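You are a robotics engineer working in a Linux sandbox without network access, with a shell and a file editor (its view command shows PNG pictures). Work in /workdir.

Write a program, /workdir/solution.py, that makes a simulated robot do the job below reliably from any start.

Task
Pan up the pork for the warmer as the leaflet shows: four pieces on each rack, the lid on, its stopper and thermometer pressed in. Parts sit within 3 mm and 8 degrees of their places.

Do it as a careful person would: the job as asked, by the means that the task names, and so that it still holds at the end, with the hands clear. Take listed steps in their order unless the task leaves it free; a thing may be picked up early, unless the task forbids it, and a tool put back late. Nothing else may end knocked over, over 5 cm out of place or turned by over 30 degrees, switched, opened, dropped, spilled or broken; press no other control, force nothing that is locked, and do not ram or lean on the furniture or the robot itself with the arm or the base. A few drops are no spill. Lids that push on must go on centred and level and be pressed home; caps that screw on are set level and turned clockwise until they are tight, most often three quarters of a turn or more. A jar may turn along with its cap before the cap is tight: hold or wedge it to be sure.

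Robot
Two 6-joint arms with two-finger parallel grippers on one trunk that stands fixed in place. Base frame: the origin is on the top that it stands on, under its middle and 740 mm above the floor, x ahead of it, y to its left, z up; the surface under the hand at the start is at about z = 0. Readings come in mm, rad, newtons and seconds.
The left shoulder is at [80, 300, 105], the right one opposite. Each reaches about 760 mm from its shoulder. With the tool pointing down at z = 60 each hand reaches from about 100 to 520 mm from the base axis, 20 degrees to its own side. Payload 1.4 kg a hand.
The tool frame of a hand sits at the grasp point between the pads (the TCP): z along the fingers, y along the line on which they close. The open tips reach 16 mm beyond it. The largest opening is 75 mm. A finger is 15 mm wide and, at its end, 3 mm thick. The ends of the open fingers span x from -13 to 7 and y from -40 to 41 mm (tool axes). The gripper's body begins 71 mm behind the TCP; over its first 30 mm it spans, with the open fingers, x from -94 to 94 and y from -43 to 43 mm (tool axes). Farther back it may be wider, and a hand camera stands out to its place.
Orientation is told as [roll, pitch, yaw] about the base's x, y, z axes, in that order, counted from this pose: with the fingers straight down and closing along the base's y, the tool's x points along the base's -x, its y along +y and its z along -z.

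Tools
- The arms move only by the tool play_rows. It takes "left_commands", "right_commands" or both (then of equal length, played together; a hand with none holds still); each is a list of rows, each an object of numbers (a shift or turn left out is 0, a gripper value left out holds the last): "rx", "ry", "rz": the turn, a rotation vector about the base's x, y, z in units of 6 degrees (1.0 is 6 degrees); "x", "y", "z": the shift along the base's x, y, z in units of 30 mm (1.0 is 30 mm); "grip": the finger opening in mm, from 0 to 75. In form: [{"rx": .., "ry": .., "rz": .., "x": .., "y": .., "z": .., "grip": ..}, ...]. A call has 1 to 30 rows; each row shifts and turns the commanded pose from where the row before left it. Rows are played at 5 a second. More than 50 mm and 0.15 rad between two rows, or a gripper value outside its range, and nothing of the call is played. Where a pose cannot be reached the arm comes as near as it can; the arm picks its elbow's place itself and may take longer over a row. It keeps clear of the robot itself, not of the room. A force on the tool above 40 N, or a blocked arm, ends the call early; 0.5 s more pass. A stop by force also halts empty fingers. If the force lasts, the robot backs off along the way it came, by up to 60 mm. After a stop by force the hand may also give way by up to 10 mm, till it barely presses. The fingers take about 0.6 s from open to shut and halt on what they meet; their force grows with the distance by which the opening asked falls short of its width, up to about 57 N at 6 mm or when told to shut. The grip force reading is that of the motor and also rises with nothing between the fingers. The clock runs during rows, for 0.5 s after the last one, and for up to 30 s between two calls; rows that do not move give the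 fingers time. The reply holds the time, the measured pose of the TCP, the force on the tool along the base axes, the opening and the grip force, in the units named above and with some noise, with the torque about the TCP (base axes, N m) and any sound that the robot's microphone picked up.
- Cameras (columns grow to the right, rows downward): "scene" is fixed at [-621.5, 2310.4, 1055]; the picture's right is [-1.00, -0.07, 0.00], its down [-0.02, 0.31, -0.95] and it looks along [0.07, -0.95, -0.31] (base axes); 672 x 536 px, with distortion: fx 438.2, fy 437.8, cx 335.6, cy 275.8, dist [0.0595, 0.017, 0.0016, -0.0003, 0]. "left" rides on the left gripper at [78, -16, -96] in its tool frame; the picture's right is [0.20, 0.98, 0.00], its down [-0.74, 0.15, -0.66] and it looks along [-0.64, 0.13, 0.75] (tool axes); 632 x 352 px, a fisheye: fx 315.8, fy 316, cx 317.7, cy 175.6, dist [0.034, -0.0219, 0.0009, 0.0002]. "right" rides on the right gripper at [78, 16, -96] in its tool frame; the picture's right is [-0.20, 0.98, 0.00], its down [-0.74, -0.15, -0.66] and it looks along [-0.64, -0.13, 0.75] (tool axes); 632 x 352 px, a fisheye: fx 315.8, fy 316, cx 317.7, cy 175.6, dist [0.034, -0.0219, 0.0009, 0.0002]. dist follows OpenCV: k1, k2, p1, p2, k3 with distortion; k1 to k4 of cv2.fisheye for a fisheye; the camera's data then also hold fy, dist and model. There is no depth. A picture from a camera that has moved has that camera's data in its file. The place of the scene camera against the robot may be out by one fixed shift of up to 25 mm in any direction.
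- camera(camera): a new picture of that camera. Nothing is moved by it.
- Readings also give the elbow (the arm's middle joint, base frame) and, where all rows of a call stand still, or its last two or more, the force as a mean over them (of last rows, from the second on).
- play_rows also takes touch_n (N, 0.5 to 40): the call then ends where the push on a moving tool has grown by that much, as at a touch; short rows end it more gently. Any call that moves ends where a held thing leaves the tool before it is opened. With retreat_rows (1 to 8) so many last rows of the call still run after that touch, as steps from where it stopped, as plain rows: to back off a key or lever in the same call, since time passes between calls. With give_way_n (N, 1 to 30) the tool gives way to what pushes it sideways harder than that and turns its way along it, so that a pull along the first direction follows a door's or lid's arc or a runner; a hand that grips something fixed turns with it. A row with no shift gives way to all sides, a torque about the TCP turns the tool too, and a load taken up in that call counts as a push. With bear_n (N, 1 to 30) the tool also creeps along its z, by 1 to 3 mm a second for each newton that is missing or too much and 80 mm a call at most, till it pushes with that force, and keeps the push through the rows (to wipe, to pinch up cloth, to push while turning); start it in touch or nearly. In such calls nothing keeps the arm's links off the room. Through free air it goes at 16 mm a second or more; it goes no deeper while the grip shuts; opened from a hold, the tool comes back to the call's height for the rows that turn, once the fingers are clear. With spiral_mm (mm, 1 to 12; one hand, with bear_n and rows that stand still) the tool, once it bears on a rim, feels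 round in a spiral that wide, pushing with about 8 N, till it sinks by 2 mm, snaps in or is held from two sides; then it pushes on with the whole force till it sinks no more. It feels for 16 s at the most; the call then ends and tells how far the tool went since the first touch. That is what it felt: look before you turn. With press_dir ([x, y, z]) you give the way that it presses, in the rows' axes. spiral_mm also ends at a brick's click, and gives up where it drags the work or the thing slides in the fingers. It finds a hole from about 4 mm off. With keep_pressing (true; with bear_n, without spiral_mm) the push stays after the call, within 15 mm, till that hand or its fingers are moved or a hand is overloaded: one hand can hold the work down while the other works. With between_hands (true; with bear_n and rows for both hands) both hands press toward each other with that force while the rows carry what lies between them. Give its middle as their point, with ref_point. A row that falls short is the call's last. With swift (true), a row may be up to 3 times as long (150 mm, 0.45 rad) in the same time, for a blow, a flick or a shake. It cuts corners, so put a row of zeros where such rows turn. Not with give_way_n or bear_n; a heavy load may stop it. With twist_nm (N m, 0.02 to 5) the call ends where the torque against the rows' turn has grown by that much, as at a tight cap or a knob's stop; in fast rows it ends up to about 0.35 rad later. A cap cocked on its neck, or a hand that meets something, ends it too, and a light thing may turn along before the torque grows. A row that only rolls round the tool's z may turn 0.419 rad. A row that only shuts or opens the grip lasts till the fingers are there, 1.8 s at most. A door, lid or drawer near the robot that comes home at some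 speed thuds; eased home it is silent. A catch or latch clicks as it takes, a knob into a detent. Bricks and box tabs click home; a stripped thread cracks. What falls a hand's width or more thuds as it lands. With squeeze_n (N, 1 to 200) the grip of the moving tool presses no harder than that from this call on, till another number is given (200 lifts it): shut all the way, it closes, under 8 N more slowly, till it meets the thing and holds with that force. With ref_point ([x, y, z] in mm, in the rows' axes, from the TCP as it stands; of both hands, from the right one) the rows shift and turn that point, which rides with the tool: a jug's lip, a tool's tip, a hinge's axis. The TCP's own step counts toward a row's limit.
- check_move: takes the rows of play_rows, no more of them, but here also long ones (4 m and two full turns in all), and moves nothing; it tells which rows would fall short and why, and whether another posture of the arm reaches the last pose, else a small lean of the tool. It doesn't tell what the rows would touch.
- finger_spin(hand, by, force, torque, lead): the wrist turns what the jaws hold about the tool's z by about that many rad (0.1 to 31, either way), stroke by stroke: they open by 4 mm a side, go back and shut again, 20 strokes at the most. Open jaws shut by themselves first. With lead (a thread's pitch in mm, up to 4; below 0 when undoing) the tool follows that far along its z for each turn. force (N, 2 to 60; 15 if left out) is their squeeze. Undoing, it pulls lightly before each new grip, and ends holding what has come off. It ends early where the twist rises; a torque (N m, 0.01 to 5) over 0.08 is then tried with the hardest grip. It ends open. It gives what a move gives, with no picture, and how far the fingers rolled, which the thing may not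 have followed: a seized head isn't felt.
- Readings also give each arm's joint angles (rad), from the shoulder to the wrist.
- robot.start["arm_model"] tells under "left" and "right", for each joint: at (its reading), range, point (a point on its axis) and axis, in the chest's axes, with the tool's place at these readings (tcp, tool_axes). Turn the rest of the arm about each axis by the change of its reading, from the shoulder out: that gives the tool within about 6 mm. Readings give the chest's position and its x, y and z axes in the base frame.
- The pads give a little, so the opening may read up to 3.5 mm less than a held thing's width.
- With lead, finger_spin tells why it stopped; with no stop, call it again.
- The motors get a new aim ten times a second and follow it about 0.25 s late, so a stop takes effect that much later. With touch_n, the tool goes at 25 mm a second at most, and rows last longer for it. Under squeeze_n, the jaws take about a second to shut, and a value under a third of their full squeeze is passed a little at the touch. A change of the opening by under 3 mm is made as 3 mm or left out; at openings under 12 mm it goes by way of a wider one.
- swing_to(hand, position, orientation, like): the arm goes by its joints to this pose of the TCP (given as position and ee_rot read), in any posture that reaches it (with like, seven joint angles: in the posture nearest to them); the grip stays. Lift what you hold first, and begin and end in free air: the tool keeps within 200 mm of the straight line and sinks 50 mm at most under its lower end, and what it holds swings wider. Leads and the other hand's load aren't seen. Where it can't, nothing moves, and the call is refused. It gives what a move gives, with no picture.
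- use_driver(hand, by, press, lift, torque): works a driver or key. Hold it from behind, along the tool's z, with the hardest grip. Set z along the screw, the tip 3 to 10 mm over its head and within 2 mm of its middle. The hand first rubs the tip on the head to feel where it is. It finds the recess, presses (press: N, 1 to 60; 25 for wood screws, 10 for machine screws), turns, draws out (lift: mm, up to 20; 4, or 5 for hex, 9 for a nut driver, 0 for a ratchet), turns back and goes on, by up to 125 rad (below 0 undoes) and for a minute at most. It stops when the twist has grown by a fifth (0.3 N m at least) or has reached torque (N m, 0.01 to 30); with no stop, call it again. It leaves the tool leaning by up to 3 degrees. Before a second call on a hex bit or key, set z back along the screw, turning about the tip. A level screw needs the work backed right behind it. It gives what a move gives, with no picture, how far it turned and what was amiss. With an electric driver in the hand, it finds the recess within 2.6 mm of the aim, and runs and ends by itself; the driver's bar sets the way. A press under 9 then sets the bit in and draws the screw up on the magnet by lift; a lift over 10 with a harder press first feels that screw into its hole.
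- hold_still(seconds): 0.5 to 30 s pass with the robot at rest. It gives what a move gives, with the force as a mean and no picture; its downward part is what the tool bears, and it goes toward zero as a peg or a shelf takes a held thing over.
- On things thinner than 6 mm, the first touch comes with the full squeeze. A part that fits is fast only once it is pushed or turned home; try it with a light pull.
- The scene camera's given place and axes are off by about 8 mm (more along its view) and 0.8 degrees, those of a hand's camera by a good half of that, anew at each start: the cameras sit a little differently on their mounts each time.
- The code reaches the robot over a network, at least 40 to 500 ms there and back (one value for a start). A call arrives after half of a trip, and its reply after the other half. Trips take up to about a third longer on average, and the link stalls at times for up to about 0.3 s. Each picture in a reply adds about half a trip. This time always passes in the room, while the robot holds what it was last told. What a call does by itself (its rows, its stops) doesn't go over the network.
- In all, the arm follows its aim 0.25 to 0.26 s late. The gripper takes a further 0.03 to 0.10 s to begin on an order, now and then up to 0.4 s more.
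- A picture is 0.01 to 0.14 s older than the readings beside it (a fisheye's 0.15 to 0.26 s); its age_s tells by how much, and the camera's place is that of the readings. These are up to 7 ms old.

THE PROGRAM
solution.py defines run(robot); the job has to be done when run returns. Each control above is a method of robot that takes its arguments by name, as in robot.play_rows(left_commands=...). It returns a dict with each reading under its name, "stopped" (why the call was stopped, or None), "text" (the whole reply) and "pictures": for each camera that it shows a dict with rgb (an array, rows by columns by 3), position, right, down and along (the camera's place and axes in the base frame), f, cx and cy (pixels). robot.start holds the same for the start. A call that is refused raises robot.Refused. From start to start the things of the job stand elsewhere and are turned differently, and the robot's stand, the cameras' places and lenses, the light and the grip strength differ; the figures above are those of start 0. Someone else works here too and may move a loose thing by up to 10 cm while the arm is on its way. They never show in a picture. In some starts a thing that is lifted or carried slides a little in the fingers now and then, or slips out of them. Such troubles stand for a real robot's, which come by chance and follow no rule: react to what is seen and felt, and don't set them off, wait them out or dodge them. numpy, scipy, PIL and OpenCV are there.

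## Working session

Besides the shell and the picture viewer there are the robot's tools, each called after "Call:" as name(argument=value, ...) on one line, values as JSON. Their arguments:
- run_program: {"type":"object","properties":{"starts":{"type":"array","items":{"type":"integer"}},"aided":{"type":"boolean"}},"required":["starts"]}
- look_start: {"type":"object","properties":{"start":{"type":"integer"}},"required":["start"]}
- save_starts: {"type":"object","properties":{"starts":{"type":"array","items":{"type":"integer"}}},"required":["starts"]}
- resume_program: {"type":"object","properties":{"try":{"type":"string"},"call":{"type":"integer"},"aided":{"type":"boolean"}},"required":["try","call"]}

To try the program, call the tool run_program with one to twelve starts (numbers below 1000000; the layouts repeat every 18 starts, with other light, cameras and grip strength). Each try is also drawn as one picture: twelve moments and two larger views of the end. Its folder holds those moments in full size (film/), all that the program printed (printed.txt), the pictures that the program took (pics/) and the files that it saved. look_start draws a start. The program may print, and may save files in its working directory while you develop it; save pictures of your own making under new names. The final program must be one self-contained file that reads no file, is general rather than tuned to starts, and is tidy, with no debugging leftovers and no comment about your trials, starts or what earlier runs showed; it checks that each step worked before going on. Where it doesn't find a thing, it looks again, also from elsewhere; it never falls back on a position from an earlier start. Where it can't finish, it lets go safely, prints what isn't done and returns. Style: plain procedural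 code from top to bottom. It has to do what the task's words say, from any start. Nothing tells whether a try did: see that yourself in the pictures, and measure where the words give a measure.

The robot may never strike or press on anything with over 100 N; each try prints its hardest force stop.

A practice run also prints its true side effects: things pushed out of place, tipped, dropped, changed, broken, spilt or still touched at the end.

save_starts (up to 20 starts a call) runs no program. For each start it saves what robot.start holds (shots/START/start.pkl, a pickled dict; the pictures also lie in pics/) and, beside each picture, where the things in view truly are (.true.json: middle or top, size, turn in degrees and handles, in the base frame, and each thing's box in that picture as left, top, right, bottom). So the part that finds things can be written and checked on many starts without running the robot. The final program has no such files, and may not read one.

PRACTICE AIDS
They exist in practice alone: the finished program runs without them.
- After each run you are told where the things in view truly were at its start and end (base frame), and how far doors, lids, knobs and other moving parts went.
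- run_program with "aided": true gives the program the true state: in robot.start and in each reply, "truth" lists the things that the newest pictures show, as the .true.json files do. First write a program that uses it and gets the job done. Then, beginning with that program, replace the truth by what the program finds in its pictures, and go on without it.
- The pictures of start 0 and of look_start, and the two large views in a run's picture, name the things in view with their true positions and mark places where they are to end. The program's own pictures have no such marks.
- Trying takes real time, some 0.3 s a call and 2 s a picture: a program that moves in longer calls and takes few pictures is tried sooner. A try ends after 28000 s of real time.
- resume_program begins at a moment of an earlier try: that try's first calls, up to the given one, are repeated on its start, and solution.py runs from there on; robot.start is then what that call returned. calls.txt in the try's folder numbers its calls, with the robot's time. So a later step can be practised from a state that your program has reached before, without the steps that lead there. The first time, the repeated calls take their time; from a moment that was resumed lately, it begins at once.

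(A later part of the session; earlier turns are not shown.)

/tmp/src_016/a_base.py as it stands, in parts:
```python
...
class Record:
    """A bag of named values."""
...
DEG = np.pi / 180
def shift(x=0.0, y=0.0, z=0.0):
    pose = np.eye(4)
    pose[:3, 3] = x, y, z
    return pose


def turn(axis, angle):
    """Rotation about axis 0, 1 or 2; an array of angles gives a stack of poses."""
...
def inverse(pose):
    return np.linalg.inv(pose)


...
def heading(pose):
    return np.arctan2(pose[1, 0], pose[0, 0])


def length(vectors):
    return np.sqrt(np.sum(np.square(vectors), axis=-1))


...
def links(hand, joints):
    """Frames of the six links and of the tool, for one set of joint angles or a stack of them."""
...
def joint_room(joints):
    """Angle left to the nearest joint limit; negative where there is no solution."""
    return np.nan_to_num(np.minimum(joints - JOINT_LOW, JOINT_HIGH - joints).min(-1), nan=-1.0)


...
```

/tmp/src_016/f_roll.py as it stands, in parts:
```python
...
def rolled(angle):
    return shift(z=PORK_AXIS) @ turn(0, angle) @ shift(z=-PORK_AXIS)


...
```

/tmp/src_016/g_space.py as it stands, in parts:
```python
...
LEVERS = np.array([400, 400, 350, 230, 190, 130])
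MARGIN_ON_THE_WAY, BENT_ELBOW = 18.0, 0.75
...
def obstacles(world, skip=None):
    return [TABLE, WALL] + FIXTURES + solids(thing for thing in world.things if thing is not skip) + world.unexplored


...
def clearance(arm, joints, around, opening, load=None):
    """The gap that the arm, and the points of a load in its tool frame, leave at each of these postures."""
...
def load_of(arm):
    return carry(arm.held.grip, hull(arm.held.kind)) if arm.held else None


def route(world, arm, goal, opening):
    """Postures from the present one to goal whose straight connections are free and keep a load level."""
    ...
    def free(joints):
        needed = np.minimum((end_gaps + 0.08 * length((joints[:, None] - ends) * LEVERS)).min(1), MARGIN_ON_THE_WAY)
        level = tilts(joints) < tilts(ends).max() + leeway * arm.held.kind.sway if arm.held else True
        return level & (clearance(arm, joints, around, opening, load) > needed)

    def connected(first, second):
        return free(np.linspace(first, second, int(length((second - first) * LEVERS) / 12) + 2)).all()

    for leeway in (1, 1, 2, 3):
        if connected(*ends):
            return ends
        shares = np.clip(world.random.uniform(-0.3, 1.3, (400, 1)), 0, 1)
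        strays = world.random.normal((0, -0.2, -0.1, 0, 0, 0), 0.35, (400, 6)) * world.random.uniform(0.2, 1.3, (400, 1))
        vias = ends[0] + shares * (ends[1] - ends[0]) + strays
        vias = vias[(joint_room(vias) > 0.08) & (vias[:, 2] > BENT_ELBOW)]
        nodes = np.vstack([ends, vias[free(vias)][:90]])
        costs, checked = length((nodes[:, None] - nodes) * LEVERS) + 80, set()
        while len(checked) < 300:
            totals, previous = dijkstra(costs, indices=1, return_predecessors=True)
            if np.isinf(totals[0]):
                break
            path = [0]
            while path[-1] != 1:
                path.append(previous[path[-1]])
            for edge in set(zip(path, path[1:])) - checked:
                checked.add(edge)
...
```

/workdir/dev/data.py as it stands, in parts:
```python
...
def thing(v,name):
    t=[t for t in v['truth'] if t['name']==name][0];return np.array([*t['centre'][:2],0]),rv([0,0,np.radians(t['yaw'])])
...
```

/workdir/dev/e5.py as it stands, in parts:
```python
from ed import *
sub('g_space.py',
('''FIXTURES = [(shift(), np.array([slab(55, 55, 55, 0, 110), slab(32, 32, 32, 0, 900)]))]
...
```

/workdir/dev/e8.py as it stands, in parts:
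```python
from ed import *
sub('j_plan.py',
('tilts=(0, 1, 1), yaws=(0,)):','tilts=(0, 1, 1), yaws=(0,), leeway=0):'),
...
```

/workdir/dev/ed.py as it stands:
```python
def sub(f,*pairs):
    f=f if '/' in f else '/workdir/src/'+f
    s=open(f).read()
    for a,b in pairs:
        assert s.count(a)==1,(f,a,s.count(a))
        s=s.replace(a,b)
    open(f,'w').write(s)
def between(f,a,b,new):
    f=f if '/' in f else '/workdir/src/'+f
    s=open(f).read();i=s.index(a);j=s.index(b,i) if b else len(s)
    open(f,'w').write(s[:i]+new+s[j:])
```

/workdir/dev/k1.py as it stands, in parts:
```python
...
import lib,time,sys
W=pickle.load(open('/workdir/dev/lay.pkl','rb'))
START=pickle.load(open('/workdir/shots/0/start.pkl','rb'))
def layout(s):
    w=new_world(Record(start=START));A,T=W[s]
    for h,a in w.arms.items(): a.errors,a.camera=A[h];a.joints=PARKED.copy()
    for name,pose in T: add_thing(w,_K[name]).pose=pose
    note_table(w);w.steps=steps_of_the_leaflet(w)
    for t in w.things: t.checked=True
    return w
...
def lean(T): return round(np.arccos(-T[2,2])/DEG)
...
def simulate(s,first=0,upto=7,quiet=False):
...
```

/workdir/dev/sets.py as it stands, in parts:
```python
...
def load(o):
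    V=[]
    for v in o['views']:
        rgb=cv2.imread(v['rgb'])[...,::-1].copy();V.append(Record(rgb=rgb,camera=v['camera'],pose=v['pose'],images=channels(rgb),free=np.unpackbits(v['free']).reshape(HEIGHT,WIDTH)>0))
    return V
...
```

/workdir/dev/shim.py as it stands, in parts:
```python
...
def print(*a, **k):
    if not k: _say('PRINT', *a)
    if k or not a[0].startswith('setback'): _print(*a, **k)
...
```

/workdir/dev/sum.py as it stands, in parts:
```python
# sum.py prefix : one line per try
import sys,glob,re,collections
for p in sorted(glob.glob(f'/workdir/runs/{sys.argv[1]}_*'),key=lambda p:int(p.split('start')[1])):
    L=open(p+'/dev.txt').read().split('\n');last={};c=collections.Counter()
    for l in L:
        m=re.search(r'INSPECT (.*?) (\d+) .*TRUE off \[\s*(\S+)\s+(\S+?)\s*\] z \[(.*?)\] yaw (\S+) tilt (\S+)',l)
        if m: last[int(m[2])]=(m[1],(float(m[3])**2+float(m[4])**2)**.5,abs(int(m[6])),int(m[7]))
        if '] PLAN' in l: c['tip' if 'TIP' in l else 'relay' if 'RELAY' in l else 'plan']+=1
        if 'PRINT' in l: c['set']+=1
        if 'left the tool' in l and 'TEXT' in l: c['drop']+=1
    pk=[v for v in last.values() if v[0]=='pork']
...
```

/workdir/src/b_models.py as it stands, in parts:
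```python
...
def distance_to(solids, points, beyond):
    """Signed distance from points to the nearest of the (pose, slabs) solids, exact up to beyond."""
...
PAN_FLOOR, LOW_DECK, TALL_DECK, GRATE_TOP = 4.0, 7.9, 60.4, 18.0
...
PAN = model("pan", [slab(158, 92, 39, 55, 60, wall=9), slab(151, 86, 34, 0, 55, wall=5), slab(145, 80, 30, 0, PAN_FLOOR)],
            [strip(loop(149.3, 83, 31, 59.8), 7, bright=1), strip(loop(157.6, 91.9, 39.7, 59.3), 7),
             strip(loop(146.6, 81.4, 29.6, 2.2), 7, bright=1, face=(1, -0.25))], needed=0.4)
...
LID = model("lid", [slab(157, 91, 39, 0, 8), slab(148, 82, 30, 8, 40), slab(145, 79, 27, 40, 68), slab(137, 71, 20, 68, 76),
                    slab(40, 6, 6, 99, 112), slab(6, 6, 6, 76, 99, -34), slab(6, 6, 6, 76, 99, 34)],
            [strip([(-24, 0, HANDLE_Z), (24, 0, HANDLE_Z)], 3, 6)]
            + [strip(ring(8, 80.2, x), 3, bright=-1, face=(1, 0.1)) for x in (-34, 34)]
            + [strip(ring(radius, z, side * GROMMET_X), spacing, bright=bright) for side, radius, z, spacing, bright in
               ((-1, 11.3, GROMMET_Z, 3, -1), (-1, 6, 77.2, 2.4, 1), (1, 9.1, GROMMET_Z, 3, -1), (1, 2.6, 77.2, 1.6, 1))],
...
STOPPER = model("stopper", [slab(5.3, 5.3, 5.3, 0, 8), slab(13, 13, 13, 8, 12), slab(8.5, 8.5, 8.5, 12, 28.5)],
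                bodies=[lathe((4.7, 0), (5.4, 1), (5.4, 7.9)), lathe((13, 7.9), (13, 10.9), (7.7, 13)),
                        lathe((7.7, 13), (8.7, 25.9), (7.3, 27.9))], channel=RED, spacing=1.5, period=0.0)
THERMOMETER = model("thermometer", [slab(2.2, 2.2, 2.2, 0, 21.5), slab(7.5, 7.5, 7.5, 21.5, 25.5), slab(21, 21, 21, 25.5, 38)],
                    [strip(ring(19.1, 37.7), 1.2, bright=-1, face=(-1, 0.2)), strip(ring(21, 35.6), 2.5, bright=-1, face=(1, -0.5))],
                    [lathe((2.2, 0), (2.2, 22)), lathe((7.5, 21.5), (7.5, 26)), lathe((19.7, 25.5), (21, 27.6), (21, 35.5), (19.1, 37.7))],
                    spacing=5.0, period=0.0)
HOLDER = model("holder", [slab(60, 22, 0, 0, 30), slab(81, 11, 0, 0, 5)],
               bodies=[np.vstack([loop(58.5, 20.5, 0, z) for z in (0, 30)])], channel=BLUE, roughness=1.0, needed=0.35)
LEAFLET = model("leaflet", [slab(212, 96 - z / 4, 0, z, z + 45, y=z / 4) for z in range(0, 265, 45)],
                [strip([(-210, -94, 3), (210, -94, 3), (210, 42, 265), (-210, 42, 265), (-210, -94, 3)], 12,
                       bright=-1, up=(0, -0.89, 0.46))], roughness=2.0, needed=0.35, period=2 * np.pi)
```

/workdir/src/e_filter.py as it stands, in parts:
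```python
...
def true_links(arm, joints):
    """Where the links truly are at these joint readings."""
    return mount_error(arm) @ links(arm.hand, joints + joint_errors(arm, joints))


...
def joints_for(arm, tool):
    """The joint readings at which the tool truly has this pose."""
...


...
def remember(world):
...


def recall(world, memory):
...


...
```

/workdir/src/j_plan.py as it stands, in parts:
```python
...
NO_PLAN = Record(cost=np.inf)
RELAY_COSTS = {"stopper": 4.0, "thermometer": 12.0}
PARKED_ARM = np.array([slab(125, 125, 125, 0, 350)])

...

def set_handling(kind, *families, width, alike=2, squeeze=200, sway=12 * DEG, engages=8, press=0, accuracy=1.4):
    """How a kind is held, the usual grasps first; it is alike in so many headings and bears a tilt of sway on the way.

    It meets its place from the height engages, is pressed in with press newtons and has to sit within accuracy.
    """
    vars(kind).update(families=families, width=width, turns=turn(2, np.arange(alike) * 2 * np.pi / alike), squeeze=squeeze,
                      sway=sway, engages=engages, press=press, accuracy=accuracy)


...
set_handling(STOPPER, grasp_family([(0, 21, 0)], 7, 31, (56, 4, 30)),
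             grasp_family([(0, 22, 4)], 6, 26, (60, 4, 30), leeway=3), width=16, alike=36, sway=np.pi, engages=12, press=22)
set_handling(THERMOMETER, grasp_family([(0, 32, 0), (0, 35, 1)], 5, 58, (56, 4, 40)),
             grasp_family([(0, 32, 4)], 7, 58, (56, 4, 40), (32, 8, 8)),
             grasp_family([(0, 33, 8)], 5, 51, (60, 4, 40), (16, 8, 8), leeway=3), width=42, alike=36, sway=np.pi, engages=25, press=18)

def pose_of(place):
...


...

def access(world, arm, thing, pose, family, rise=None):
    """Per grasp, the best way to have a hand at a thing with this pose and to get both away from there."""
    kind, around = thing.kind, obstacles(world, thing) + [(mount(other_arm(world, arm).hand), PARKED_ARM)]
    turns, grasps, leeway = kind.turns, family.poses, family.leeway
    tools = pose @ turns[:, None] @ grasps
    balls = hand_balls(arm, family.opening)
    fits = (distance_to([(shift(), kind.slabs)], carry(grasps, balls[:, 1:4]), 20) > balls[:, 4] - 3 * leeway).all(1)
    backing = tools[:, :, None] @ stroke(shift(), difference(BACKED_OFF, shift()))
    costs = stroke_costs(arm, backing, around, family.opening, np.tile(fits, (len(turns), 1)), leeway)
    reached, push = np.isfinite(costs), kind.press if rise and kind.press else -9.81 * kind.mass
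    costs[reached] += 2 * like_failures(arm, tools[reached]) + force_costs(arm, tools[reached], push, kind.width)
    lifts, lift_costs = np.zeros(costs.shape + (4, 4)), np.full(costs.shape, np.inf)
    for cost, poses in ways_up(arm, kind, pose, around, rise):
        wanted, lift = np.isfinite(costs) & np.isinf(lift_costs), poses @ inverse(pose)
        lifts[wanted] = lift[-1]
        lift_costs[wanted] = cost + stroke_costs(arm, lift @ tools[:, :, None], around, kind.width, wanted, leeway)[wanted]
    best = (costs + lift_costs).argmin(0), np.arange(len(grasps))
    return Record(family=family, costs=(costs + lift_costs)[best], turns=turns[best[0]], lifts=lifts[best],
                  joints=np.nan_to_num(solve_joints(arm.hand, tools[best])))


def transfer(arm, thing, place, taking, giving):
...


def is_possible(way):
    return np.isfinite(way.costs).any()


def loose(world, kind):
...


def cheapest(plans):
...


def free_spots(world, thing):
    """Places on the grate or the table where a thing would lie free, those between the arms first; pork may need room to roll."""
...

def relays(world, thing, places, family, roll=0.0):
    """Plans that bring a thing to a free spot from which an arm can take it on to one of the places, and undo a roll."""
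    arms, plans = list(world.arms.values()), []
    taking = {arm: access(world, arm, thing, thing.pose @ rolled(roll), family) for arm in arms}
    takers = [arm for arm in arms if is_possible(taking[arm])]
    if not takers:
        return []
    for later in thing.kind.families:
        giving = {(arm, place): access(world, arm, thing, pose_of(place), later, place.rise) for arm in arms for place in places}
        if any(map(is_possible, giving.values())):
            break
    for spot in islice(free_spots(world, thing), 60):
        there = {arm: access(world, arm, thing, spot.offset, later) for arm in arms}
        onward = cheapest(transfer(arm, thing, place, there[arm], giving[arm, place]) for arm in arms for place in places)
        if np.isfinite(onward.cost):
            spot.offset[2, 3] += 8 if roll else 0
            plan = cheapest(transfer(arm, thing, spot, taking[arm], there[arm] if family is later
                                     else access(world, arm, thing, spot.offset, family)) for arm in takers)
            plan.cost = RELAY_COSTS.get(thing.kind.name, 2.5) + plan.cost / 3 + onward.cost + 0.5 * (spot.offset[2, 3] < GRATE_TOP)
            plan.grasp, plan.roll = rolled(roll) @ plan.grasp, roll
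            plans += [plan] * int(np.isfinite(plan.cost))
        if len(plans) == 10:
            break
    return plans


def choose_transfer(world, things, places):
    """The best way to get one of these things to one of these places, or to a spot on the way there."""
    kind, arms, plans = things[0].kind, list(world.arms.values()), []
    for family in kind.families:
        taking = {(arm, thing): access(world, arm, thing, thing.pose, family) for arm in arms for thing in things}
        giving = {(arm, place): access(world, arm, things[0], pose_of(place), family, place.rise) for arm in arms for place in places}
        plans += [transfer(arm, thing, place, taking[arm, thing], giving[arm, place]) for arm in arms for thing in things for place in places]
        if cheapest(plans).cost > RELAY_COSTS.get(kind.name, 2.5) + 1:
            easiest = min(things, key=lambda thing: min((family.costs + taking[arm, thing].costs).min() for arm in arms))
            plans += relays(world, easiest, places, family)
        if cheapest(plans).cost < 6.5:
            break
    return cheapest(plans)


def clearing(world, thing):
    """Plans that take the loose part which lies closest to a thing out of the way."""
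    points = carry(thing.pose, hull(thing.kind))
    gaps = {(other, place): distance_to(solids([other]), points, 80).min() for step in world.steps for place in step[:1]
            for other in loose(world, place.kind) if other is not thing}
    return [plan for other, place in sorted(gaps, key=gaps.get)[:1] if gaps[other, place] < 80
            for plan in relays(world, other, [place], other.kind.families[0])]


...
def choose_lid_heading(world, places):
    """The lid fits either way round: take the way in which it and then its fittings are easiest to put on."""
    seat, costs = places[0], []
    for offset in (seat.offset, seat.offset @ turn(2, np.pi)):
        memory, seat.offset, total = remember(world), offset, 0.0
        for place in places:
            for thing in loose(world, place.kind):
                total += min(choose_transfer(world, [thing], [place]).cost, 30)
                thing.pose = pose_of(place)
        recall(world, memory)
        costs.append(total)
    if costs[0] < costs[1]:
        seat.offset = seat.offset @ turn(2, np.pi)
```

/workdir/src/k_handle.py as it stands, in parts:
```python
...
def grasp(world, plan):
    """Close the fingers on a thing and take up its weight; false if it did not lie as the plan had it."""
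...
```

```bash
cd /workdir; cat > dev/k2.py <<'E'
from k1 import *
import cProfile,pstats
s=int(sys.argv[1]);w=layout(s)
for places in w.steps[:4]:
    for p in places: t=loose(w,p.kind)[0];t.place=p;t.pose=pose_of(p)
np.set_printoptions(legacy='1.25',precision=1,suppress=True,linewidth=200)
print([(t.kind.name,t.pose[:3,3].round(),round(heading(t.pose)/DEG)) for t in w.things if t.kind in (PAN,LID,STOPPER,THERMOMETER,HOLDER,LEAFLET)])
seat=w.steps[4][0]
for off in (seat.offset,seat.offset@turn(2,np.pi)):
    m=remember(w);seat.offset=off
    for st in w.steps[4:]:
        p=st[0];t=loose(w,p.kind)[0]
        for i,f in enumerate(t.kind.families):
            for a in w.arms.values():
                t0=time.time();A=access(w,a,t,t.pose,f);B=access(w,a,t,pose_of(p),f,p.rise)
                print(t.kind.name,i,a.hand,len(f.poses),np.isfinite(A.costs).sum(),np.isfinite(B.costs).sum(),'cost %.1f'%transfer(a,t,p,A,B).cost,'%.1fs'%(time.time()-t0))
        t.pose=pose_of(p)
    recall(w,m)
E
OMP_NUM_THREADS=1 python3 dev/k2.py 39 > /tmp/a.txt & OMP_NUM_THREADS=1 python3 dev/k2.py 44 > /tmp/b.txt; wait; cat /tmp/a.txt /tmp/b.txt
```

```text
[('pan', array([337., 254.,   0.]), 89), ('lid', array([552., 249.,   0.]), -86), ('holder', array([540., -38.,  -0.]), 90), ('leaflet', array([662., 644.,   0.]), -91), ('stopper', array([414.,  37.,  21.]), 0), ('thermometer', array([722., -24.,   2.]), 0)]
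lid 0 left 450 112 83 cost inf 0.2s
lid 0 right 450 0 12 cost inf 0.1s
lid 1 left 392 101 76 cost inf 0.2s
lid 1 right 392 2 15 cost inf 0.1s
stopper 0 left 29 24 18 cost 1.3 0.4s
stopper 0 right 29 24 8 cost 2.8 0.3s
stopper 1 left 31 26 21 cost 5.3 0.5s
stopper 1 right 31 26 10 cost 6.8 0.4s
thermometer 0 left 58 0 30 cost inf 0.2s
thermometer 0 right 58 0 0 cost inf 0.1s
thermometer 1 left 261 0 46 cost inf 1.2s
thermometer 1 right 261 8 0 cost inf 0.3s
thermometer 2 left 155 0 114 cost inf 1.0s
thermometer 2 right 155 1 0 cost inf 0.2s
lid 0 left 450 112 83 cost 0.8 0.2s
lid 0 right 450 0 12 cost inf 0.1s
lid 1 left 392 101 76 cost 10.8 0.2s
lid 1 right 392 2 15 cost 24.1 0.1s
stopper 0 left 29 24 16 cost 1.3 0.4s
stopper 0 right 29 24 0 cost inf 0.3s
stopper 1 left 31 26 20 cost 5.4 0.5s
stopper 1 right 31 26 0 cost inf 0.3s
thermometer 0 left 58 0 36 cost inf 0.3s
thermometer 0 right 58 0 16 cost inf 0.2s
thermometer 1 left 261 0 60 cost inf 1.4s
thermometer 1 right 261 8 27 cost inf 1.0s
thermometer 2 left 155 0 123 cost inf 1.1s
thermometer 2 right 155 1 66 cost 17.9 0.7s
[('pan', array([289., 255.,   0.]), 90), ('lid', array([582., 204.,  -0.]), -9), ('holder', array([532., -41.,  -0.]), 90), ('leaflet', array([635., 604.,   0.]), -95), ('stopper', array([592., -91.,   1.]), 0), ('thermometer', array([ 568., -185.,    0.]), 0)]
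lid 0 left 450 57 66 cost inf 0.2s
lid 0 right 450 0 9 cost inf 0.1s
lid 1 left 392 54 56 cost inf 0.2s
lid 1 right 392 5 11 cost inf 0.1s
stopper 0 left 29 2 20 cost 4.1 0.2s
stopper 0 right 29 7 9 cost 2.4 0.2s
stopper 1 left 31 2 23 cost 7.7 0.2s
stopper 1 right 31 8 11 cost 6.4 0.2s
thermometer 0 left 58 0 21 cost inf 0.2s
thermometer 0 right 58 41 0 cost inf 0.3s
thermometer 1 left 261 8 42 cost inf 1.3s
thermometer 1 right 261 237 0 cost inf 2.0s
thermometer 2 left 155 1 102 cost 26.9 1.0s
thermometer 2 right 155 135 0 cost inf 1.1s
lid 0 left 450 57 66 cost 2.5 0.2s
lid 0 right 450 0 9 cost inf 0.1s
lid 1 left 392 54 56 cost 12.6 0.2s
lid 1 right 392 5 11 cost inf 0.1s
stopper 0 left 29 2 12 cost 9.1 0.2s
stopper 0 right 29 7 0 cost inf 0.1s
stopper 1 left 31 2 18 cost 11.0 0.2s
stopper 1 right 31 8 0 cost inf 0.2s
thermometer 0 left 58 0 39 cost inf 0.3s
thermometer 0 right 58 41 18 cost 1.9 0.5s
thermometer 1 left 261 8 65 cost inf 1.5s
thermometer 1 right 261 237 30 cost 6.1 2.7s
thermometer 2 left 155 1 126 cost 21.5 1.1s
thermometer 2 right 155 135 77 cost 9.9 1.6s
```

```bash
cd /workdir; cp -r src /tmp/src_017; cat > /tmp/e.py <<'E'
import sys; sys.path.insert(0,'/workdir/dev')
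from ed import *
sub('j_plan.py',
("def access(world, arm, thing, pose, family, rise=None):\n    \"\"\"Per grasp, the best way","def access(world, arm, thing, pose, family, rise=None, useful=True):\n    \"\"\"Per useful grasp, the best way"),
("    fits = (distance_to(","    fits = useful & (distance_to("),
("""def is_possible(way):
    return np.isfinite(way.costs).any()
""","""def possible_grasps(ways):
    return np.isfinite([way.costs for way in ways]).any(0)


def is_possible(way):
    return np.isfinite(way.costs).any()
"""))
between('j_plan.py',"def relays(","def clearing(",'''def relays(world, thing, places, family, roll=0.0):
    """Plans that bring a thing to a free spot from which an arm can take it on to one of the places, and undo a roll."""
    arms, plans = list(world.arms.values()), []
    taking = {arm: access(world, arm, thing, thing.pose @ rolled(roll), family) for arm in arms}
    if not any(map(is_possible, taking.values())):
        return []
    for later in thing.kind.families:
        giving = {arm: [access(world, arm, thing, pose_of(place), later, place.rise) for place in places] for arm in arms}
        if any(possible_grasps(ways).any() for ways in giving.values()):
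            break
    for spot in islice(free_spots(world, thing), 60):
        there = {arm: access(world, arm, thing, spot.offset, later, useful=possible_grasps(giving[arm])) for arm in arms}
        onward = cheapest(transfer(arm, thing, place, there[arm], way) for arm in arms for place, way in zip(places, giving[arm]))
        if np.isfinite(onward.cost):
            spot.offset[2, 3] += 8 if roll else 0
            there = {arm: access(world, arm, thing, spot.offset, family, useful=possible_grasps([taking[arm]])) for arm in arms}
            plan = cheapest(transfer(arm, thing, spot, taking[arm], there[arm]) for arm in arms)
            plan.cost = thing.kind.relay_cost + plan.cost / 3 + onward.cost + 0.5 * (spot.offset[2, 3] < GRATE_TOP)
            plan.grasp, plan.roll = rolled(roll) @ plan.grasp, roll
            plans += [plan] * int(np.isfinite(plan.cost))
        if len(plans) == 10:
            break
    return plans


def choose_transfer(world, things, places):
    """The best way to get one of these things to one of these places, or to a spot on the way there."""
    kind, plans = things[0].kind, []
    for family in kind.families:
        if cheapest(plans).cost < family.costs.min() + 2.5:
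            break
        effort = dict.fromkeys(things, np.inf)
        for arm in world.arms.values():
            taking = {thing: access(world, arm, thing, thing.pose, family) for thing in things}
            effort = {thing: min(effort[thing], (family.costs + taking[thing].costs).min()) for thing in things}
            for place in places:
                giving = access(world, arm, things[0], pose_of(place), family, place.rise, possible_grasps(taking.values()))
                plans += [transfer(arm, thing, place, taking[thing], giving) for thing in things]
        if cheapest(plans).cost > family.costs.min() + kind.relay_cost + 1:
            plans += relays(world, min(things, key=effort.get), places, family)
    return cheapest(plans)


''')
sub('j_plan.py',('RELAY_COSTS = {"stopper": 4.0, "thermometer": 12.0}\n',''),
("press=0, accuracy=1.4):","press=0, accuracy=1.4, relay_cost=2.5):"),
("press=press, accuracy=accuracy)","press=press, accuracy=accuracy, relay_cost=relay_cost)"),
("engages=12, press=22)","engages=12, press=22, relay_cost=4)"),
("engages=25, press=18)","engages=25, press=18, relay_cost=12)"),
(".cost, 30)",".cost, 100)"))
E
python3 /tmp/e.py
(OMP_NUM_THREADS=1 timeout 560 python3 dev/k1.py 4 36 37 20 39 40 41 42 43 44 > /tmp/a.txt &  OMP_NUM_THREADS=1 timeout 560 python3 dev/k1.py 4 45 46 29 48 49 32 15 52 53 21 25 > /tmp/b.txt; wait); cat /tmp/a.txt /tmp/b.txt
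```

```text
36 0 4 liL44/35(1.9)w stL36/0(2.3) thL38/0(6.3)w
37 1 23 liL39/28(1.9)ww [22s] stR36/0(2.6)w thL28/0(1.8)
20 2 53 liL46/42(1.4)v [47s] stL28/0(6.7) thR26/0(1.2)w
39 3 33 liL28/28(0.8)ww [23s] stL25/0(1.3)vw th*R62/32(17.3)vw thL28/0(1.4)vw
40 4 16 liL28/28(0.8)w [16s] stL41/0(2.7)v thR39/0(1.9)w
41 5 12 liL28/28(0.8)w stL45/0(3.4)w thL36/0(1.6)v
42 6 19 liL31/28(0.9)w st*R37/0(6.7) stL24/0(1.7)vww thL41/0(1.8)v
43 7 20 FAIL lid: no free way for the left arm [19s] stR37/0(2.8)w thL45/0(2.5)w
44 8 27 liL39/28(2.5)w [21s] st*R33/0(6.3) stL16/0(1.3)vw thR36/0(1.9)w
45 9 10 liL49/0(2.5)w stL24/0(1.3)vw thR25/0(1.0)w
46 10 11 liL44/14(2.7)vw stR45/0(3.5)w thR31/0(1.2)vw
29 11 9 liR44/-35(1.6)w stR24/0(1.5)vw thR28/0(1.0)w
48 12 12 liL35/-35(1.0)w stL33/0(3.8) thR39/0(1.8)w
49 13 11 liL25/21(0.8)w stR49/0(4.2)w thR48/0(2.8)vw
32 14 9 liL31/28(0.9)ww stL37/0(2.7)w thL30/0(1.1)
15 15 13 liL28/28(0.8)w stL32/0(1.9)w thR34/0(4.6)w
52 16 18 liL40/35(1.3) [18s] stR42/0(2.7)w thL37/0(3.2)
53 17 12 liL35/28(1.0)w stR28/0(1.7)w thR45/0(2.2)vw
21 3 30 liL28/28(0.8)ww [21s] stL25/0(1.3)vw th*R55/-32(17.3)w thL24/0(1.4)vw
25 7 21 FAIL lid: no free way for the left arm [20s] stR37/0(2.8)w thL45/0(2.7)w
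```

```bash
cd /workdir; python3 dev/sum.py 016; python3 dev/sum.py 015; grep -E "PLAN.*(lid|stopper|thermo)|PRINT" runs/016_start43/dev.txt runs/015_start25/dev.txt runs/015_start21/dev.txt | cut -c1-200; python3 - <<'E'
import json
for s in (3,7):
    T=json.load(open(f'/workdir/shots/{s}/pics/000_scene.true.json'))['things']
    print(s,[(t['name'],t['centre'],t.get('yaw'),t.get('tilt')) for t in T if 'pork' not in t['name']])
E
```

```text
start36 {'plan': 19, 'relay': 6, 'tip': 9, 'set': 4} | pork 1.6 1.0 1.9 1.7 0.4 1.1 2.6 0.4 | low 1.0 tal 0.0 lid 1.0 sto 1.0 the 0.4 | 809 1331s]  3817 s, cpu 168 s
start37 {'plan': 13, 'relay': 5, 'tip': 4} | pork 1.4 1.9 1.0 2.1 1.4 1.6 0.2 2.1 | low 0.0 tal 0.0 lid 2.0 sto 0.6 the 0.5 | 625 1027s]  3035 s, cpu 125 s
start40 {'plan': 19, 'relay': 3, 'tip': 3, 'set': 1} | pork 2.2 1.7 2.0 0.7 1.0 3.6 0.7 1.5 | low 1.0 tal 1.0 lid 2.2 sto 1.0 the 0.5 | 675 1257s]  3616 s, cpu 165 s
start41 {'plan': 18, 'tip': 3, 'relay': 3} | pork 0.6 2.1 1.6 1.3 0.9 0.7 1.6 1.3 | low 0.0 tal 1.0 lid 1.0 sto 1.7 the 0.5 | 654 1159s]  3349 s, cpu 105 s
start42 {'plan': 16, 'relay': 4, 'tip': 14, 'set': 1} | pork 0.1 0.8 2.8 1.1 0.9 1.3 1.3 0.9 | low 0.0 tal 1.4 lid 2.8 sto 0.6 the 0.9 | 880 1534s]  4440 s, cpu 151 s
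start43 {'plan': 21, 'relay': 4, 'tip': 6, 'set': 1} | pork 1.2 1.5 0.2 2.5 1.3 1.2 2.0 1.9 | low 1.0 tal 1.0 lid 2.2 sto 0.5 the 1.5 | 846 1411s]  4053 s, cpu 131 s
start44 {'plan': 16, 'relay': 6, 'tip': 6, 'set': 4} | pork 0.1 1.8 0.7 1.0 1.5 1.0 1.7 0.4 | low 0.0 tal 1.0 lid 1.0 sto 0.8 | 869 1601s]  4620 s, cpu 250 s
start45 {'set': 7} | pork  |  | 46 115s]  368 s, cpu 48 s
start46 {'plan': 9, 'relay': 3, 'tip': 6, 'set': 4} | pork 2.0 2.2 0.9 0.0 | low 1.0 tal 1.0 | 458 996s]  2817 s, cpu 144 s
start48 {'plan': 16, 'set': 9, 'relay': 7, 'tip': 7} | pork 1.3 1.5 2.3 1.9 4.7 0.4 1.8 3.3 | low 1.4 tal 0.0 lid 2.0 | 964 1600s]  4591 s, cpu 161 s
start49 {'plan': 18, 'relay': 4, 'tip': 4, 'set': 1} | pork 2.5 1.4 0.0 2.0 0.6 1.5 0.4 1.1 | low 2.0 tal 0.0 lid 1.0 sto 1.2 the 0.9 | 717 1208s]  3602 s, cpu 115 s
start52 {'plan': 19, 'drop': 1, 'set': 1, 'relay': 4, 'tip': 10} | pork 0.8 2.1 2.8 2.1 3.4 1.2 1.3 4.0 | low 1.0 tal 1.0 lid 1.0 sto 0.6 the 0.6 | 917 1471s]  4209 s, cpu 138 s
start19 {'plan': 12, 'set': 1} | pork  |  | 415 801s]  2067 s, cpu 121 s
start20 {'plan': 9} | pork  |  | 366 808s]  2046 s, cpu 105 s
start21 {'plan': 11, 'drop': 1, 'set': 2} | pork  |  | 433 800s]  2048 s, cpu 114 s
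start23 {'plan': 10, 'drop': 1, 'set': 1} | pork  |  | 411 801s]  2027 s, cpu 110 s
start24 {'plan': 10, 'set': 14} | pork  |  | 440 803s]  2055 s, cpu 104 s
start25 {'plan': 12} | pork  |  | 428 801s]  2053 s, cpu 111 s
start26 {'plan': 9, 'set': 1} | pork  |  | 395 805s]  2007 s, cpu 106 s
start27 {'plan': 13, 'drop': 1, 'set': 1} | pork  |  | 461 805s]  2071 s, cpu 113 s
start28 {'plan': 10} | pork  |  | 384 802s]  1999 s, cpu 113 s
start30 {'plan': 9} | pork  |  | 410 801s]  2043 s, cpu 111 s
start32 {'plan': 10, 'set': 2} | pork  |  | 375 801s]  2023 s, cpu 117 s
start34 {'plan': 10, 'drop': 1, 'set': 2} | pork  |  | 357 803s]  2029 s, cpu 118 s
runs/016_start43/dev.txt:[427 740s] PLAN left lid 4 [612. 181.   1.] -> [202. 575.   0.] RELAY cost 4.2 lean 37 tilt -14 true 0 cpu 95
runs/016_start43/dev.txt:[647 1072s] PLAN left lid 4 [202. 576.   0.] -> [328. 254.  55.]  cost 0.8 lean 28 tilt -28 true 0 cpu 118
runs/016_start43/dev.txt:[674 1118s] PLAN left lid 4 [327. 256.  56.] -> [328. 254.  55.]  cost 0.8 lean 28 tilt 28 true 0 cpu 121
runs/016_start43/dev.txt:[699 1162s] PLAN left lid 4 [327. 252.  55.] -> [328. 255.  55.]  cost 0.8 lean 27 tilt 27 true 0 cpu 123
runs/016_start43/dev.txt:[730 1207s] PLAN right stopper 15 [591. -48.   1.] -> [329. 181. 126.]  cost 2.9 lean 41 tilt -1 true 0 cpu 124
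runs/016_start43/dev.txt:[769 1268s] PLAN left stopper 15 [333. 188. 133.] -> [328. 180. 125.]  cost 1.6 lean 24 tilt 0 true 0 cpu 126
runs/016_start43/dev.txt:[796 1312s] PLAN left thermometer 16 [ 332. -287.    1.] -> [328. 327. 112.]  cost 2.5 lean 44 tilt 0 true 0 cpu 129
runs/016_start43/dev.txt:[802 1326s] PRINT setback: the fingers did not get round the thermometer
runs/016_start43/dev.txt:[808 1340s] PLAN left thermometer 16 [ 332. -287.    1.] -> [328. 327. 112.]  cost 3.3 lean 44 tilt -0 true 0 cpu 130
runs/015_start21/dev.txt:[163 308s] PRINT setback: the right arm was stopped: stopped in row 8 (right hand): the held thing left the tool; the commanded pose is now the measured one
runs/015_start21/dev.txt:[164 309s] PRINT setback: the right arm was stopped: stopped in row 8 (right hand): the held thing left the tool; the commanded pose is now the measured one
3 [('small roaster pan', [335.0, 254.0, 30.0], -91.0, 0), ('low pan rack', [180.0, 555.0, 21.0], -176.0, 0), ('tall pan rack', [432.0, 616.0, 47.0], -91.0, 0), ('domed pan lid', [549.0, 248.0, 57.0], -86.0, 0), ('vent stopper', [411.0, 36.0, 33.0], -29.0, 0), ('pan thermometer', [719.0, -25.0, 19.0], -122.0, 0), ('cooling grate', [342.0, -100.0, 9.0], -90.0, 0), ('leaflet', [663.0, 645.0, 133.0], -91.0, 0)]
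7 [('small roaster pan', [328.0, 248.0, 30.0], -90.0, 0), ('low pan rack', [150.0, 534.0, 21.0], -24.0, 0), ('tall pan rack', [462.0, 580.0, 47.0], 85.0, 0), ('domed pan lid', [613.0, 174.0, 57.0], 1.0, 0), ('vent stopper', [588.0, -56.0, 15.0], -167.0, 0), ('pan thermometer', [327.0, -293.0, 19.0], -173.0, 0), ('cooling grate', [342.0, -100.0, 9.0], -90.0, 0), ('leaflet', [661.0, 640.0, 133.0], -90.0, 0)]
```

```bash
cd /workdir; cat > dev/k3.py <<'E'
from k1 import *
np.set_printoptions(legacy='1.25',precision=2,suppress=True,linewidth=200)
s=int(sys.argv[1]);w=simulate(s,4,4,True)
print([(t.kind.name,t.pose[:3,3].round(),round(heading(t.pose)/DEG)) for t in w.things if t.kind in (PAN,LID,STOPPER,THERMOMETER,HOLDER,LEAFLET)])
seat=w.steps[4][0];t=loose(w,LID)[0]
for off in (seat.offset,seat.offset@turn(2,np.pi)):
    seat.offset=off;p=choose_transfer(w,[t],[seat]);print(p.cost)
    if not np.isfinite(p.cost): continue
    a=p.arm;T=t.pose@p.grasp;print(a.hand,lean(T),T[:3,2],'take',joints_for(a,T),joints_for(a,p.lift@T),p.lift[:3,3])
    m=remember(w);a.held=t;t.grip=inverse(p.grasp);a.joints=joints_for(a,p.lift@T);a.opening=12
    g=access(w,a,t,pose_of(seat),Record(poses=p.grasp[None],opening=p.opening,leeway=4),seat.rise);P=pose_of(seat)@g.turns[0];T2=P@p.grasp;q=joints_for(a,g.lifts[0]@T2)
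    print('give',lean(T2),q,T2[:3,2])
    J=np.linspace(a.joints,q,9);L=true_links(a,J)[:,6]@t.grip
    print('tilts',np.arccos(L[:,2,2])/DEG,L[:,:3,3].T,clearance(a,J,obstacles(w,t),12,load_of(a)))
    for i in range(3):
        try: print(len(route(w,a,q,0)))
        except Setback as e: print(e)
    recall(w,m)
E
OMP_NUM_THREADS=1 python3 dev/k3.py 43
```

```text
[('pan', array([327., 250.,   0.]), 90), ('lid', array([612., 177.,   0.]), 1), ('holder', array([537., -36.,   0.]), 90), ('leaflet', array([657., 640.,   0.]), -90), ('stopper', array([589., -53.,   2.]), 0), ('thermometer', array([ 328., -291.,    1.]), 0)]
4.272771284676266
left 35 [ 0.57  0.01 -0.82] take [0.26 0.81 0.8  0.9  1.74 0.26] [0.26 0.77 0.69 1.05 1.74 0.26] [-17.57   3.9   45.  ]
give 35 [ 1.77  1.28  1.96 -3.29  1.58  0.03] [ 0.    0.57 -0.82]
tilts [  0.02  17.83  35.72  53.7   71.77  89.94 108.2  126.53 144.93] [[ 594.69  672.15  681.47  620.64  501.61  348.19  191.17   61.49  -16.71]
 [ 181.2    29.81 -134.03 -279.8  -378.78 -410.49 -367.45 -257.17 -100.61]
 [  45.     24.46   29.5    56.01   97.62  146.35  193.49  230.7   251.02]] [  15.16  -63.    -66.57  -75.81  -56.61  -14.63  -41.68  -82.72 -112.26]
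3
3
3
4.233680625345189
left 35 [ 0.57  0.01 -0.82] take [0.26 0.81 0.8  0.9  1.74 0.26] [0.26 0.77 0.69 1.05 1.74 0.26] [-17.57   3.9   45.  ]
give 35 [ 1.77  1.28  1.96 -3.29  1.58  0.03] [ 0.   -0.57 -0.82]
tilts [  0.02  17.83  35.72  53.7   71.77  89.94 108.2  126.53 144.93] [[ 594.69  672.15  681.47  620.64  501.61  348.19  191.17   61.49  -16.71]
 [ 181.2    29.81 -134.03 -279.8  -378.78 -410.49 -367.45 -257.17 -100.61]
 [  45.     24.46   29.5    56.01   97.62  146.35  193.49  230.7   251.02]] [  15.16  -63.    -66.57  -75.81  -56.61  -14.63  -41.68  -82.72 -112.26]
3
3
3
```

```bash
cd /workdir; cat > dev/k3.py <<'E'
from k1 import *
import k1
np.set_printoptions(legacy='1.25',precision=2,suppress=True,linewidth=200)
g=k1.go
def go(w,a,q,op):
    try: return g(w,a,q,op)
    except Setback:
        t=a.held;print('FAILED',a.hand,t and t.kind.name,a.joints,q)
        J=np.linspace(a.joints,q,9)
        if t: L=true_links(a,J)[:,6]@t.grip;print('tilts',np.arccos(L[:,2,2])/DEG,L[:,:3,3].T)
        print(clearance(a,J,obstacles(w,t),12,load_of(a)))
        raise
k1.go=go
simulate(int(sys.argv[1]),4,5)
E
OMP_NUM_THREADS=1 python3 dev/k3.py 43 & OMP_NUM_THREADS=1 python3 dev/k3.py 25; wait
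```

```text
FAILED left lid [0.26 0.77 0.69 1.05 1.74 0.26] [-0.51  0.63  0.89  1.28  2.13  1.05]
tilts [0.02 1.28 2.2  2.75 2.93 2.74 2.19 1.27 0.02] [[594.69 592.5  585.44 573.63 557.12 535.93 510.1  479.67 444.75]
 [181.2  237.01 291.68 344.99 396.69 446.52 494.12 539.1  580.99]
 [ 45.    43.87  43.09  42.63  42.46  42.59  43.02  43.81  45.  ]]
[ 15.16   8.58  -0.37 -22.06 -21.95 -22.24 -16.21  -4.73  16.03]
43 7 19 FAIL lid: no free way for the left arm [19s]
FAILED left lid [0.18 0.67 0.89 0.89 1.5  0.32] [-0.63  0.36  1.33  1.19  2.2   1.6 ]
tilts [0.08 3.41 5.93 7.45 7.94 7.41 5.88 3.39 0.01] [[594.2  582.44 566.14 545.45 520.11 489.65 453.54 411.35 363.  ]
 [185.17 246.02 304.07 359.83 413.6  465.38 514.76 560.99 602.99]
 [ 44.88  42.77  41.37  40.45  39.9   39.81  40.39  41.97  44.99]]
[ 15.36  -0.38 -16.74 -22.4  -21.95 -22.21  -1.19  -1.39  21.  ]
25 7 22 FAIL lid: no free way for the left arm [22s]
```

```bash
cd /workdir; cat > dev/k4.py <<'E'
from k1 import *
np.set_printoptions(legacy='1.25',precision=2,suppress=True,linewidth=200)
w=simulate(43,4,4,True);a=w.arms['left'];t=loose(w,LID)[0]
a.joints=np.array([0.26,0.77,0.69,1.05,1.74,0.26]);t.grip=inverse(true_links(a,a.joints)[6])@shift(-17.6,3.9,45)@t.pose;a.held=t;a.opening=12
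goal=np.array([-0.51,0.63,0.89,1.28,2.13,1.05]);ends=np.array([a.joints,goal])
around=obstacles(w,t);load=load_of(a)
def tilts(j): return np.arccos(np.clip((links(a.hand,j)[:,6]@t.grip)[:,2,2],-1,1))/DEG
r=w.random
N=4000
shares=np.clip(r.uniform(-.3,1.3,(N,1)),0,1);v=ends[0]+shares*(ends[1]-ends[0])+r.normal((0,-.2,-.1,0,0,0),.35,(N,6))*r.uniform(.2,1.3,(N,1))
ok=(joint_room(v)>.08);print(ok.mean());ok&=v[:,2]>BENT_ELBOW;print(ok.mean());v=v[ok];c=clearance(a,v,around,12,load)>18;print(c.mean(),[(c&(tilts(v)<x)).sum()/10 for x in (12,24,36)])
for i in range(5):
    t0=time.time()
    try: print(len(route(w,a,goal,0)),time.time()-t0)
    except Setback as e: print(e,time.time()-t0)
E
OMP_NUM_THREADS=1 python3 dev/k4.py
```

```text
0.70725
0.39375
0.27746031746031746 [6.9, 21.0, 31.4]
no free way for the left arm 2.065551996231079
no free way for the left arm 2.336930513381958
6 2.06530499458313
no free way for the left arm 2.337888479232788
no free way for the left arm 1.7990179061889648
```

```bash
cd /workdir; cat > /tmp/e.py <<'E'
import sys; sys.path.insert(0,'/workdir/dev')
from ed import *
sub('g_space.py',("for leeway in (1, 1, 2, 3):","for leeway, count in ((1, 400), (1, 3000), (2, 3000), (3, 3000)):"),
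("1.3, (400, 1)), 0, 1)","1.3, (count, 1)), 0, 1)"),("0.35, (400, 6)) * world.random.uniform(0.2, 1.3, (400, 1))","0.35, (count, 6)) * world.random.uniform(0.2, 1.3, (count, 1))"),
("len(checked) < 300","len(checked) < 600"))
E
python3 /tmp/e.py; OMP_NUM_THREADS=1 python3 dev/k4.py & OMP_NUM_THREADS=1 python3 dev/k1.py 4 43 25; wait
```

```text
43 7 34 li*L35/0(4.3)ww liL28/-28(0.9)ww [32s] stR37/0(2.8)w thL45/0(2.5)w
0.70725
0.39375
0.27746031746031746 [6.9, 21.0, 31.4]
4 8.633234739303589
no free way for the left arm 9.095743894577026
no free way for the left arm 8.850876808166504
no free way for the left arm 8.817619800567627
4 8.220017910003662
25 7 43 li*L37/-14(4.4)ww liL22/21(0.8)ww [42s] stR37/0(2.8)w thL45/0(2.7)w
```

```bash
cd /workdir; cat > /tmp/e.py <<'E'
import sys; sys.path.insert(0,'/workdir/dev')
from ed import *
sub('g_space.py',("(vias[:, 2] > BENT_ELBOW)]","(vias[:, 2] > min(BENT_ELBOW, *ends[:, 2]))]"),
("world.random.uniform(0.2, 1.3, (count, 1))","world.random.uniform(0.3, 1.15, (count, 1)) ** 2"))
E
python3 /tmp/e.py; OMP_NUM_THREADS=1 python3 dev/k4.py; cat >> dev/k4.py <<'E'
for i in range(3):
  try:
    P=route(w,a,goal,0);print(P,tilts(P),(true_links(a,P)[:,6]@t.grip)[:,:3,3])
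  except Setback: pass
E
sed -i 's/range(5)/range(0)/' dev/k4.py;  OMP_NUM_THREADS=1 python3 dev/k4.py
```

```text
0.70725
0.39375
0.27746031746031746 [6.9, 21.0, 31.4]
no free way for the left arm 26.25037908554077
no free way for the left arm 17.03628396987915
no free way for the left arm 11.096747398376465
no free way for the left arm 15.960580348968506
no free way for the left arm 11.678733110427856
0.70725
0.39375
0.27746031746031746 [6.9, 21.0, 31.4]
```

```bash
cd /workdir; cat > /tmp/e.py <<'E'
import sys; sys.path.insert(0,'/workdir/dev')
from ed import *
sub('g_space.py',("world.random.uniform(0.3, 1.15, (count, 1)) ** 2","world.random.uniform(0.2, 1.3, (count, 1))"),
("for leeway, count in ((1, 400), (1, 3000), (2, 3000), (3, 3000)):","for leeway, count, power in ((1, 400, 1), (1, 2000, 2), (2, 2000, 2), (3, 2000, 2)):"),
("vias[free(vias)][:90]","vias[free(vias)][:90 * power]"),
("costs, checked = length((nodes[:, None] - nodes) * LEVERS) + 80, set()","costs, checked = (length((nodes[:, None] - nodes) * LEVERS) + 80) ** power, set()"),
("len(checked) < 600","len(checked) < 300"))
E
python3 /tmp/e.py; sed -i 's/range(0)/range(5)/' dev/k4.py;  OMP_NUM_THREADS=1 python3 dev/k4.py
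```

```text
0.70725
0.39375
0.27746031746031746 [6.9, 21.0, 31.4]
7 8.110121250152588
7 4.928389072418213
6 4.286384582519531
6 4.5178303718566895
7 8.468219995498657
[[ 0.26  0.77  0.69  1.05  1.74  0.26]
 [ 0.19  0.63  0.73  1.07  1.66  0.15]
 [ 0.13  0.35  0.71  1.23  1.58  0.32]
 [-0.05  0.3   0.69  1.19  1.95  0.53]
 [-0.37  0.35  0.85  1.18  2.2   1.  ]
 [-0.51  0.63  0.89  1.28  2.13  1.05]] [ 2.27  6.04 17.94 24.68 25.83  2.87] [[594.11 181.31  43.77]
 [587.26 210.91  98.53]
 [526.01 214.59 220.38]
 [540.97 373.68 261.2 ]
 [497.58 552.23 203.92]
 [445.06 580.77  43.86]]
[[ 0.26  0.77  0.69  1.05  1.74  0.26]
 [ 0.14  0.26  0.75  1.16  1.78  0.05]
 [-0.43  0.34  0.7   1.27  2.07  0.78]
 [-0.51  0.63  0.89  1.28  2.13  1.05]] [ 2.27 21.82 23.23  2.87] [[594.11 181.31  43.77]
 [531.73 289.52 260.63]
 [470.81 554.09 234.5 ]
 [445.06 580.77  43.86]]
```

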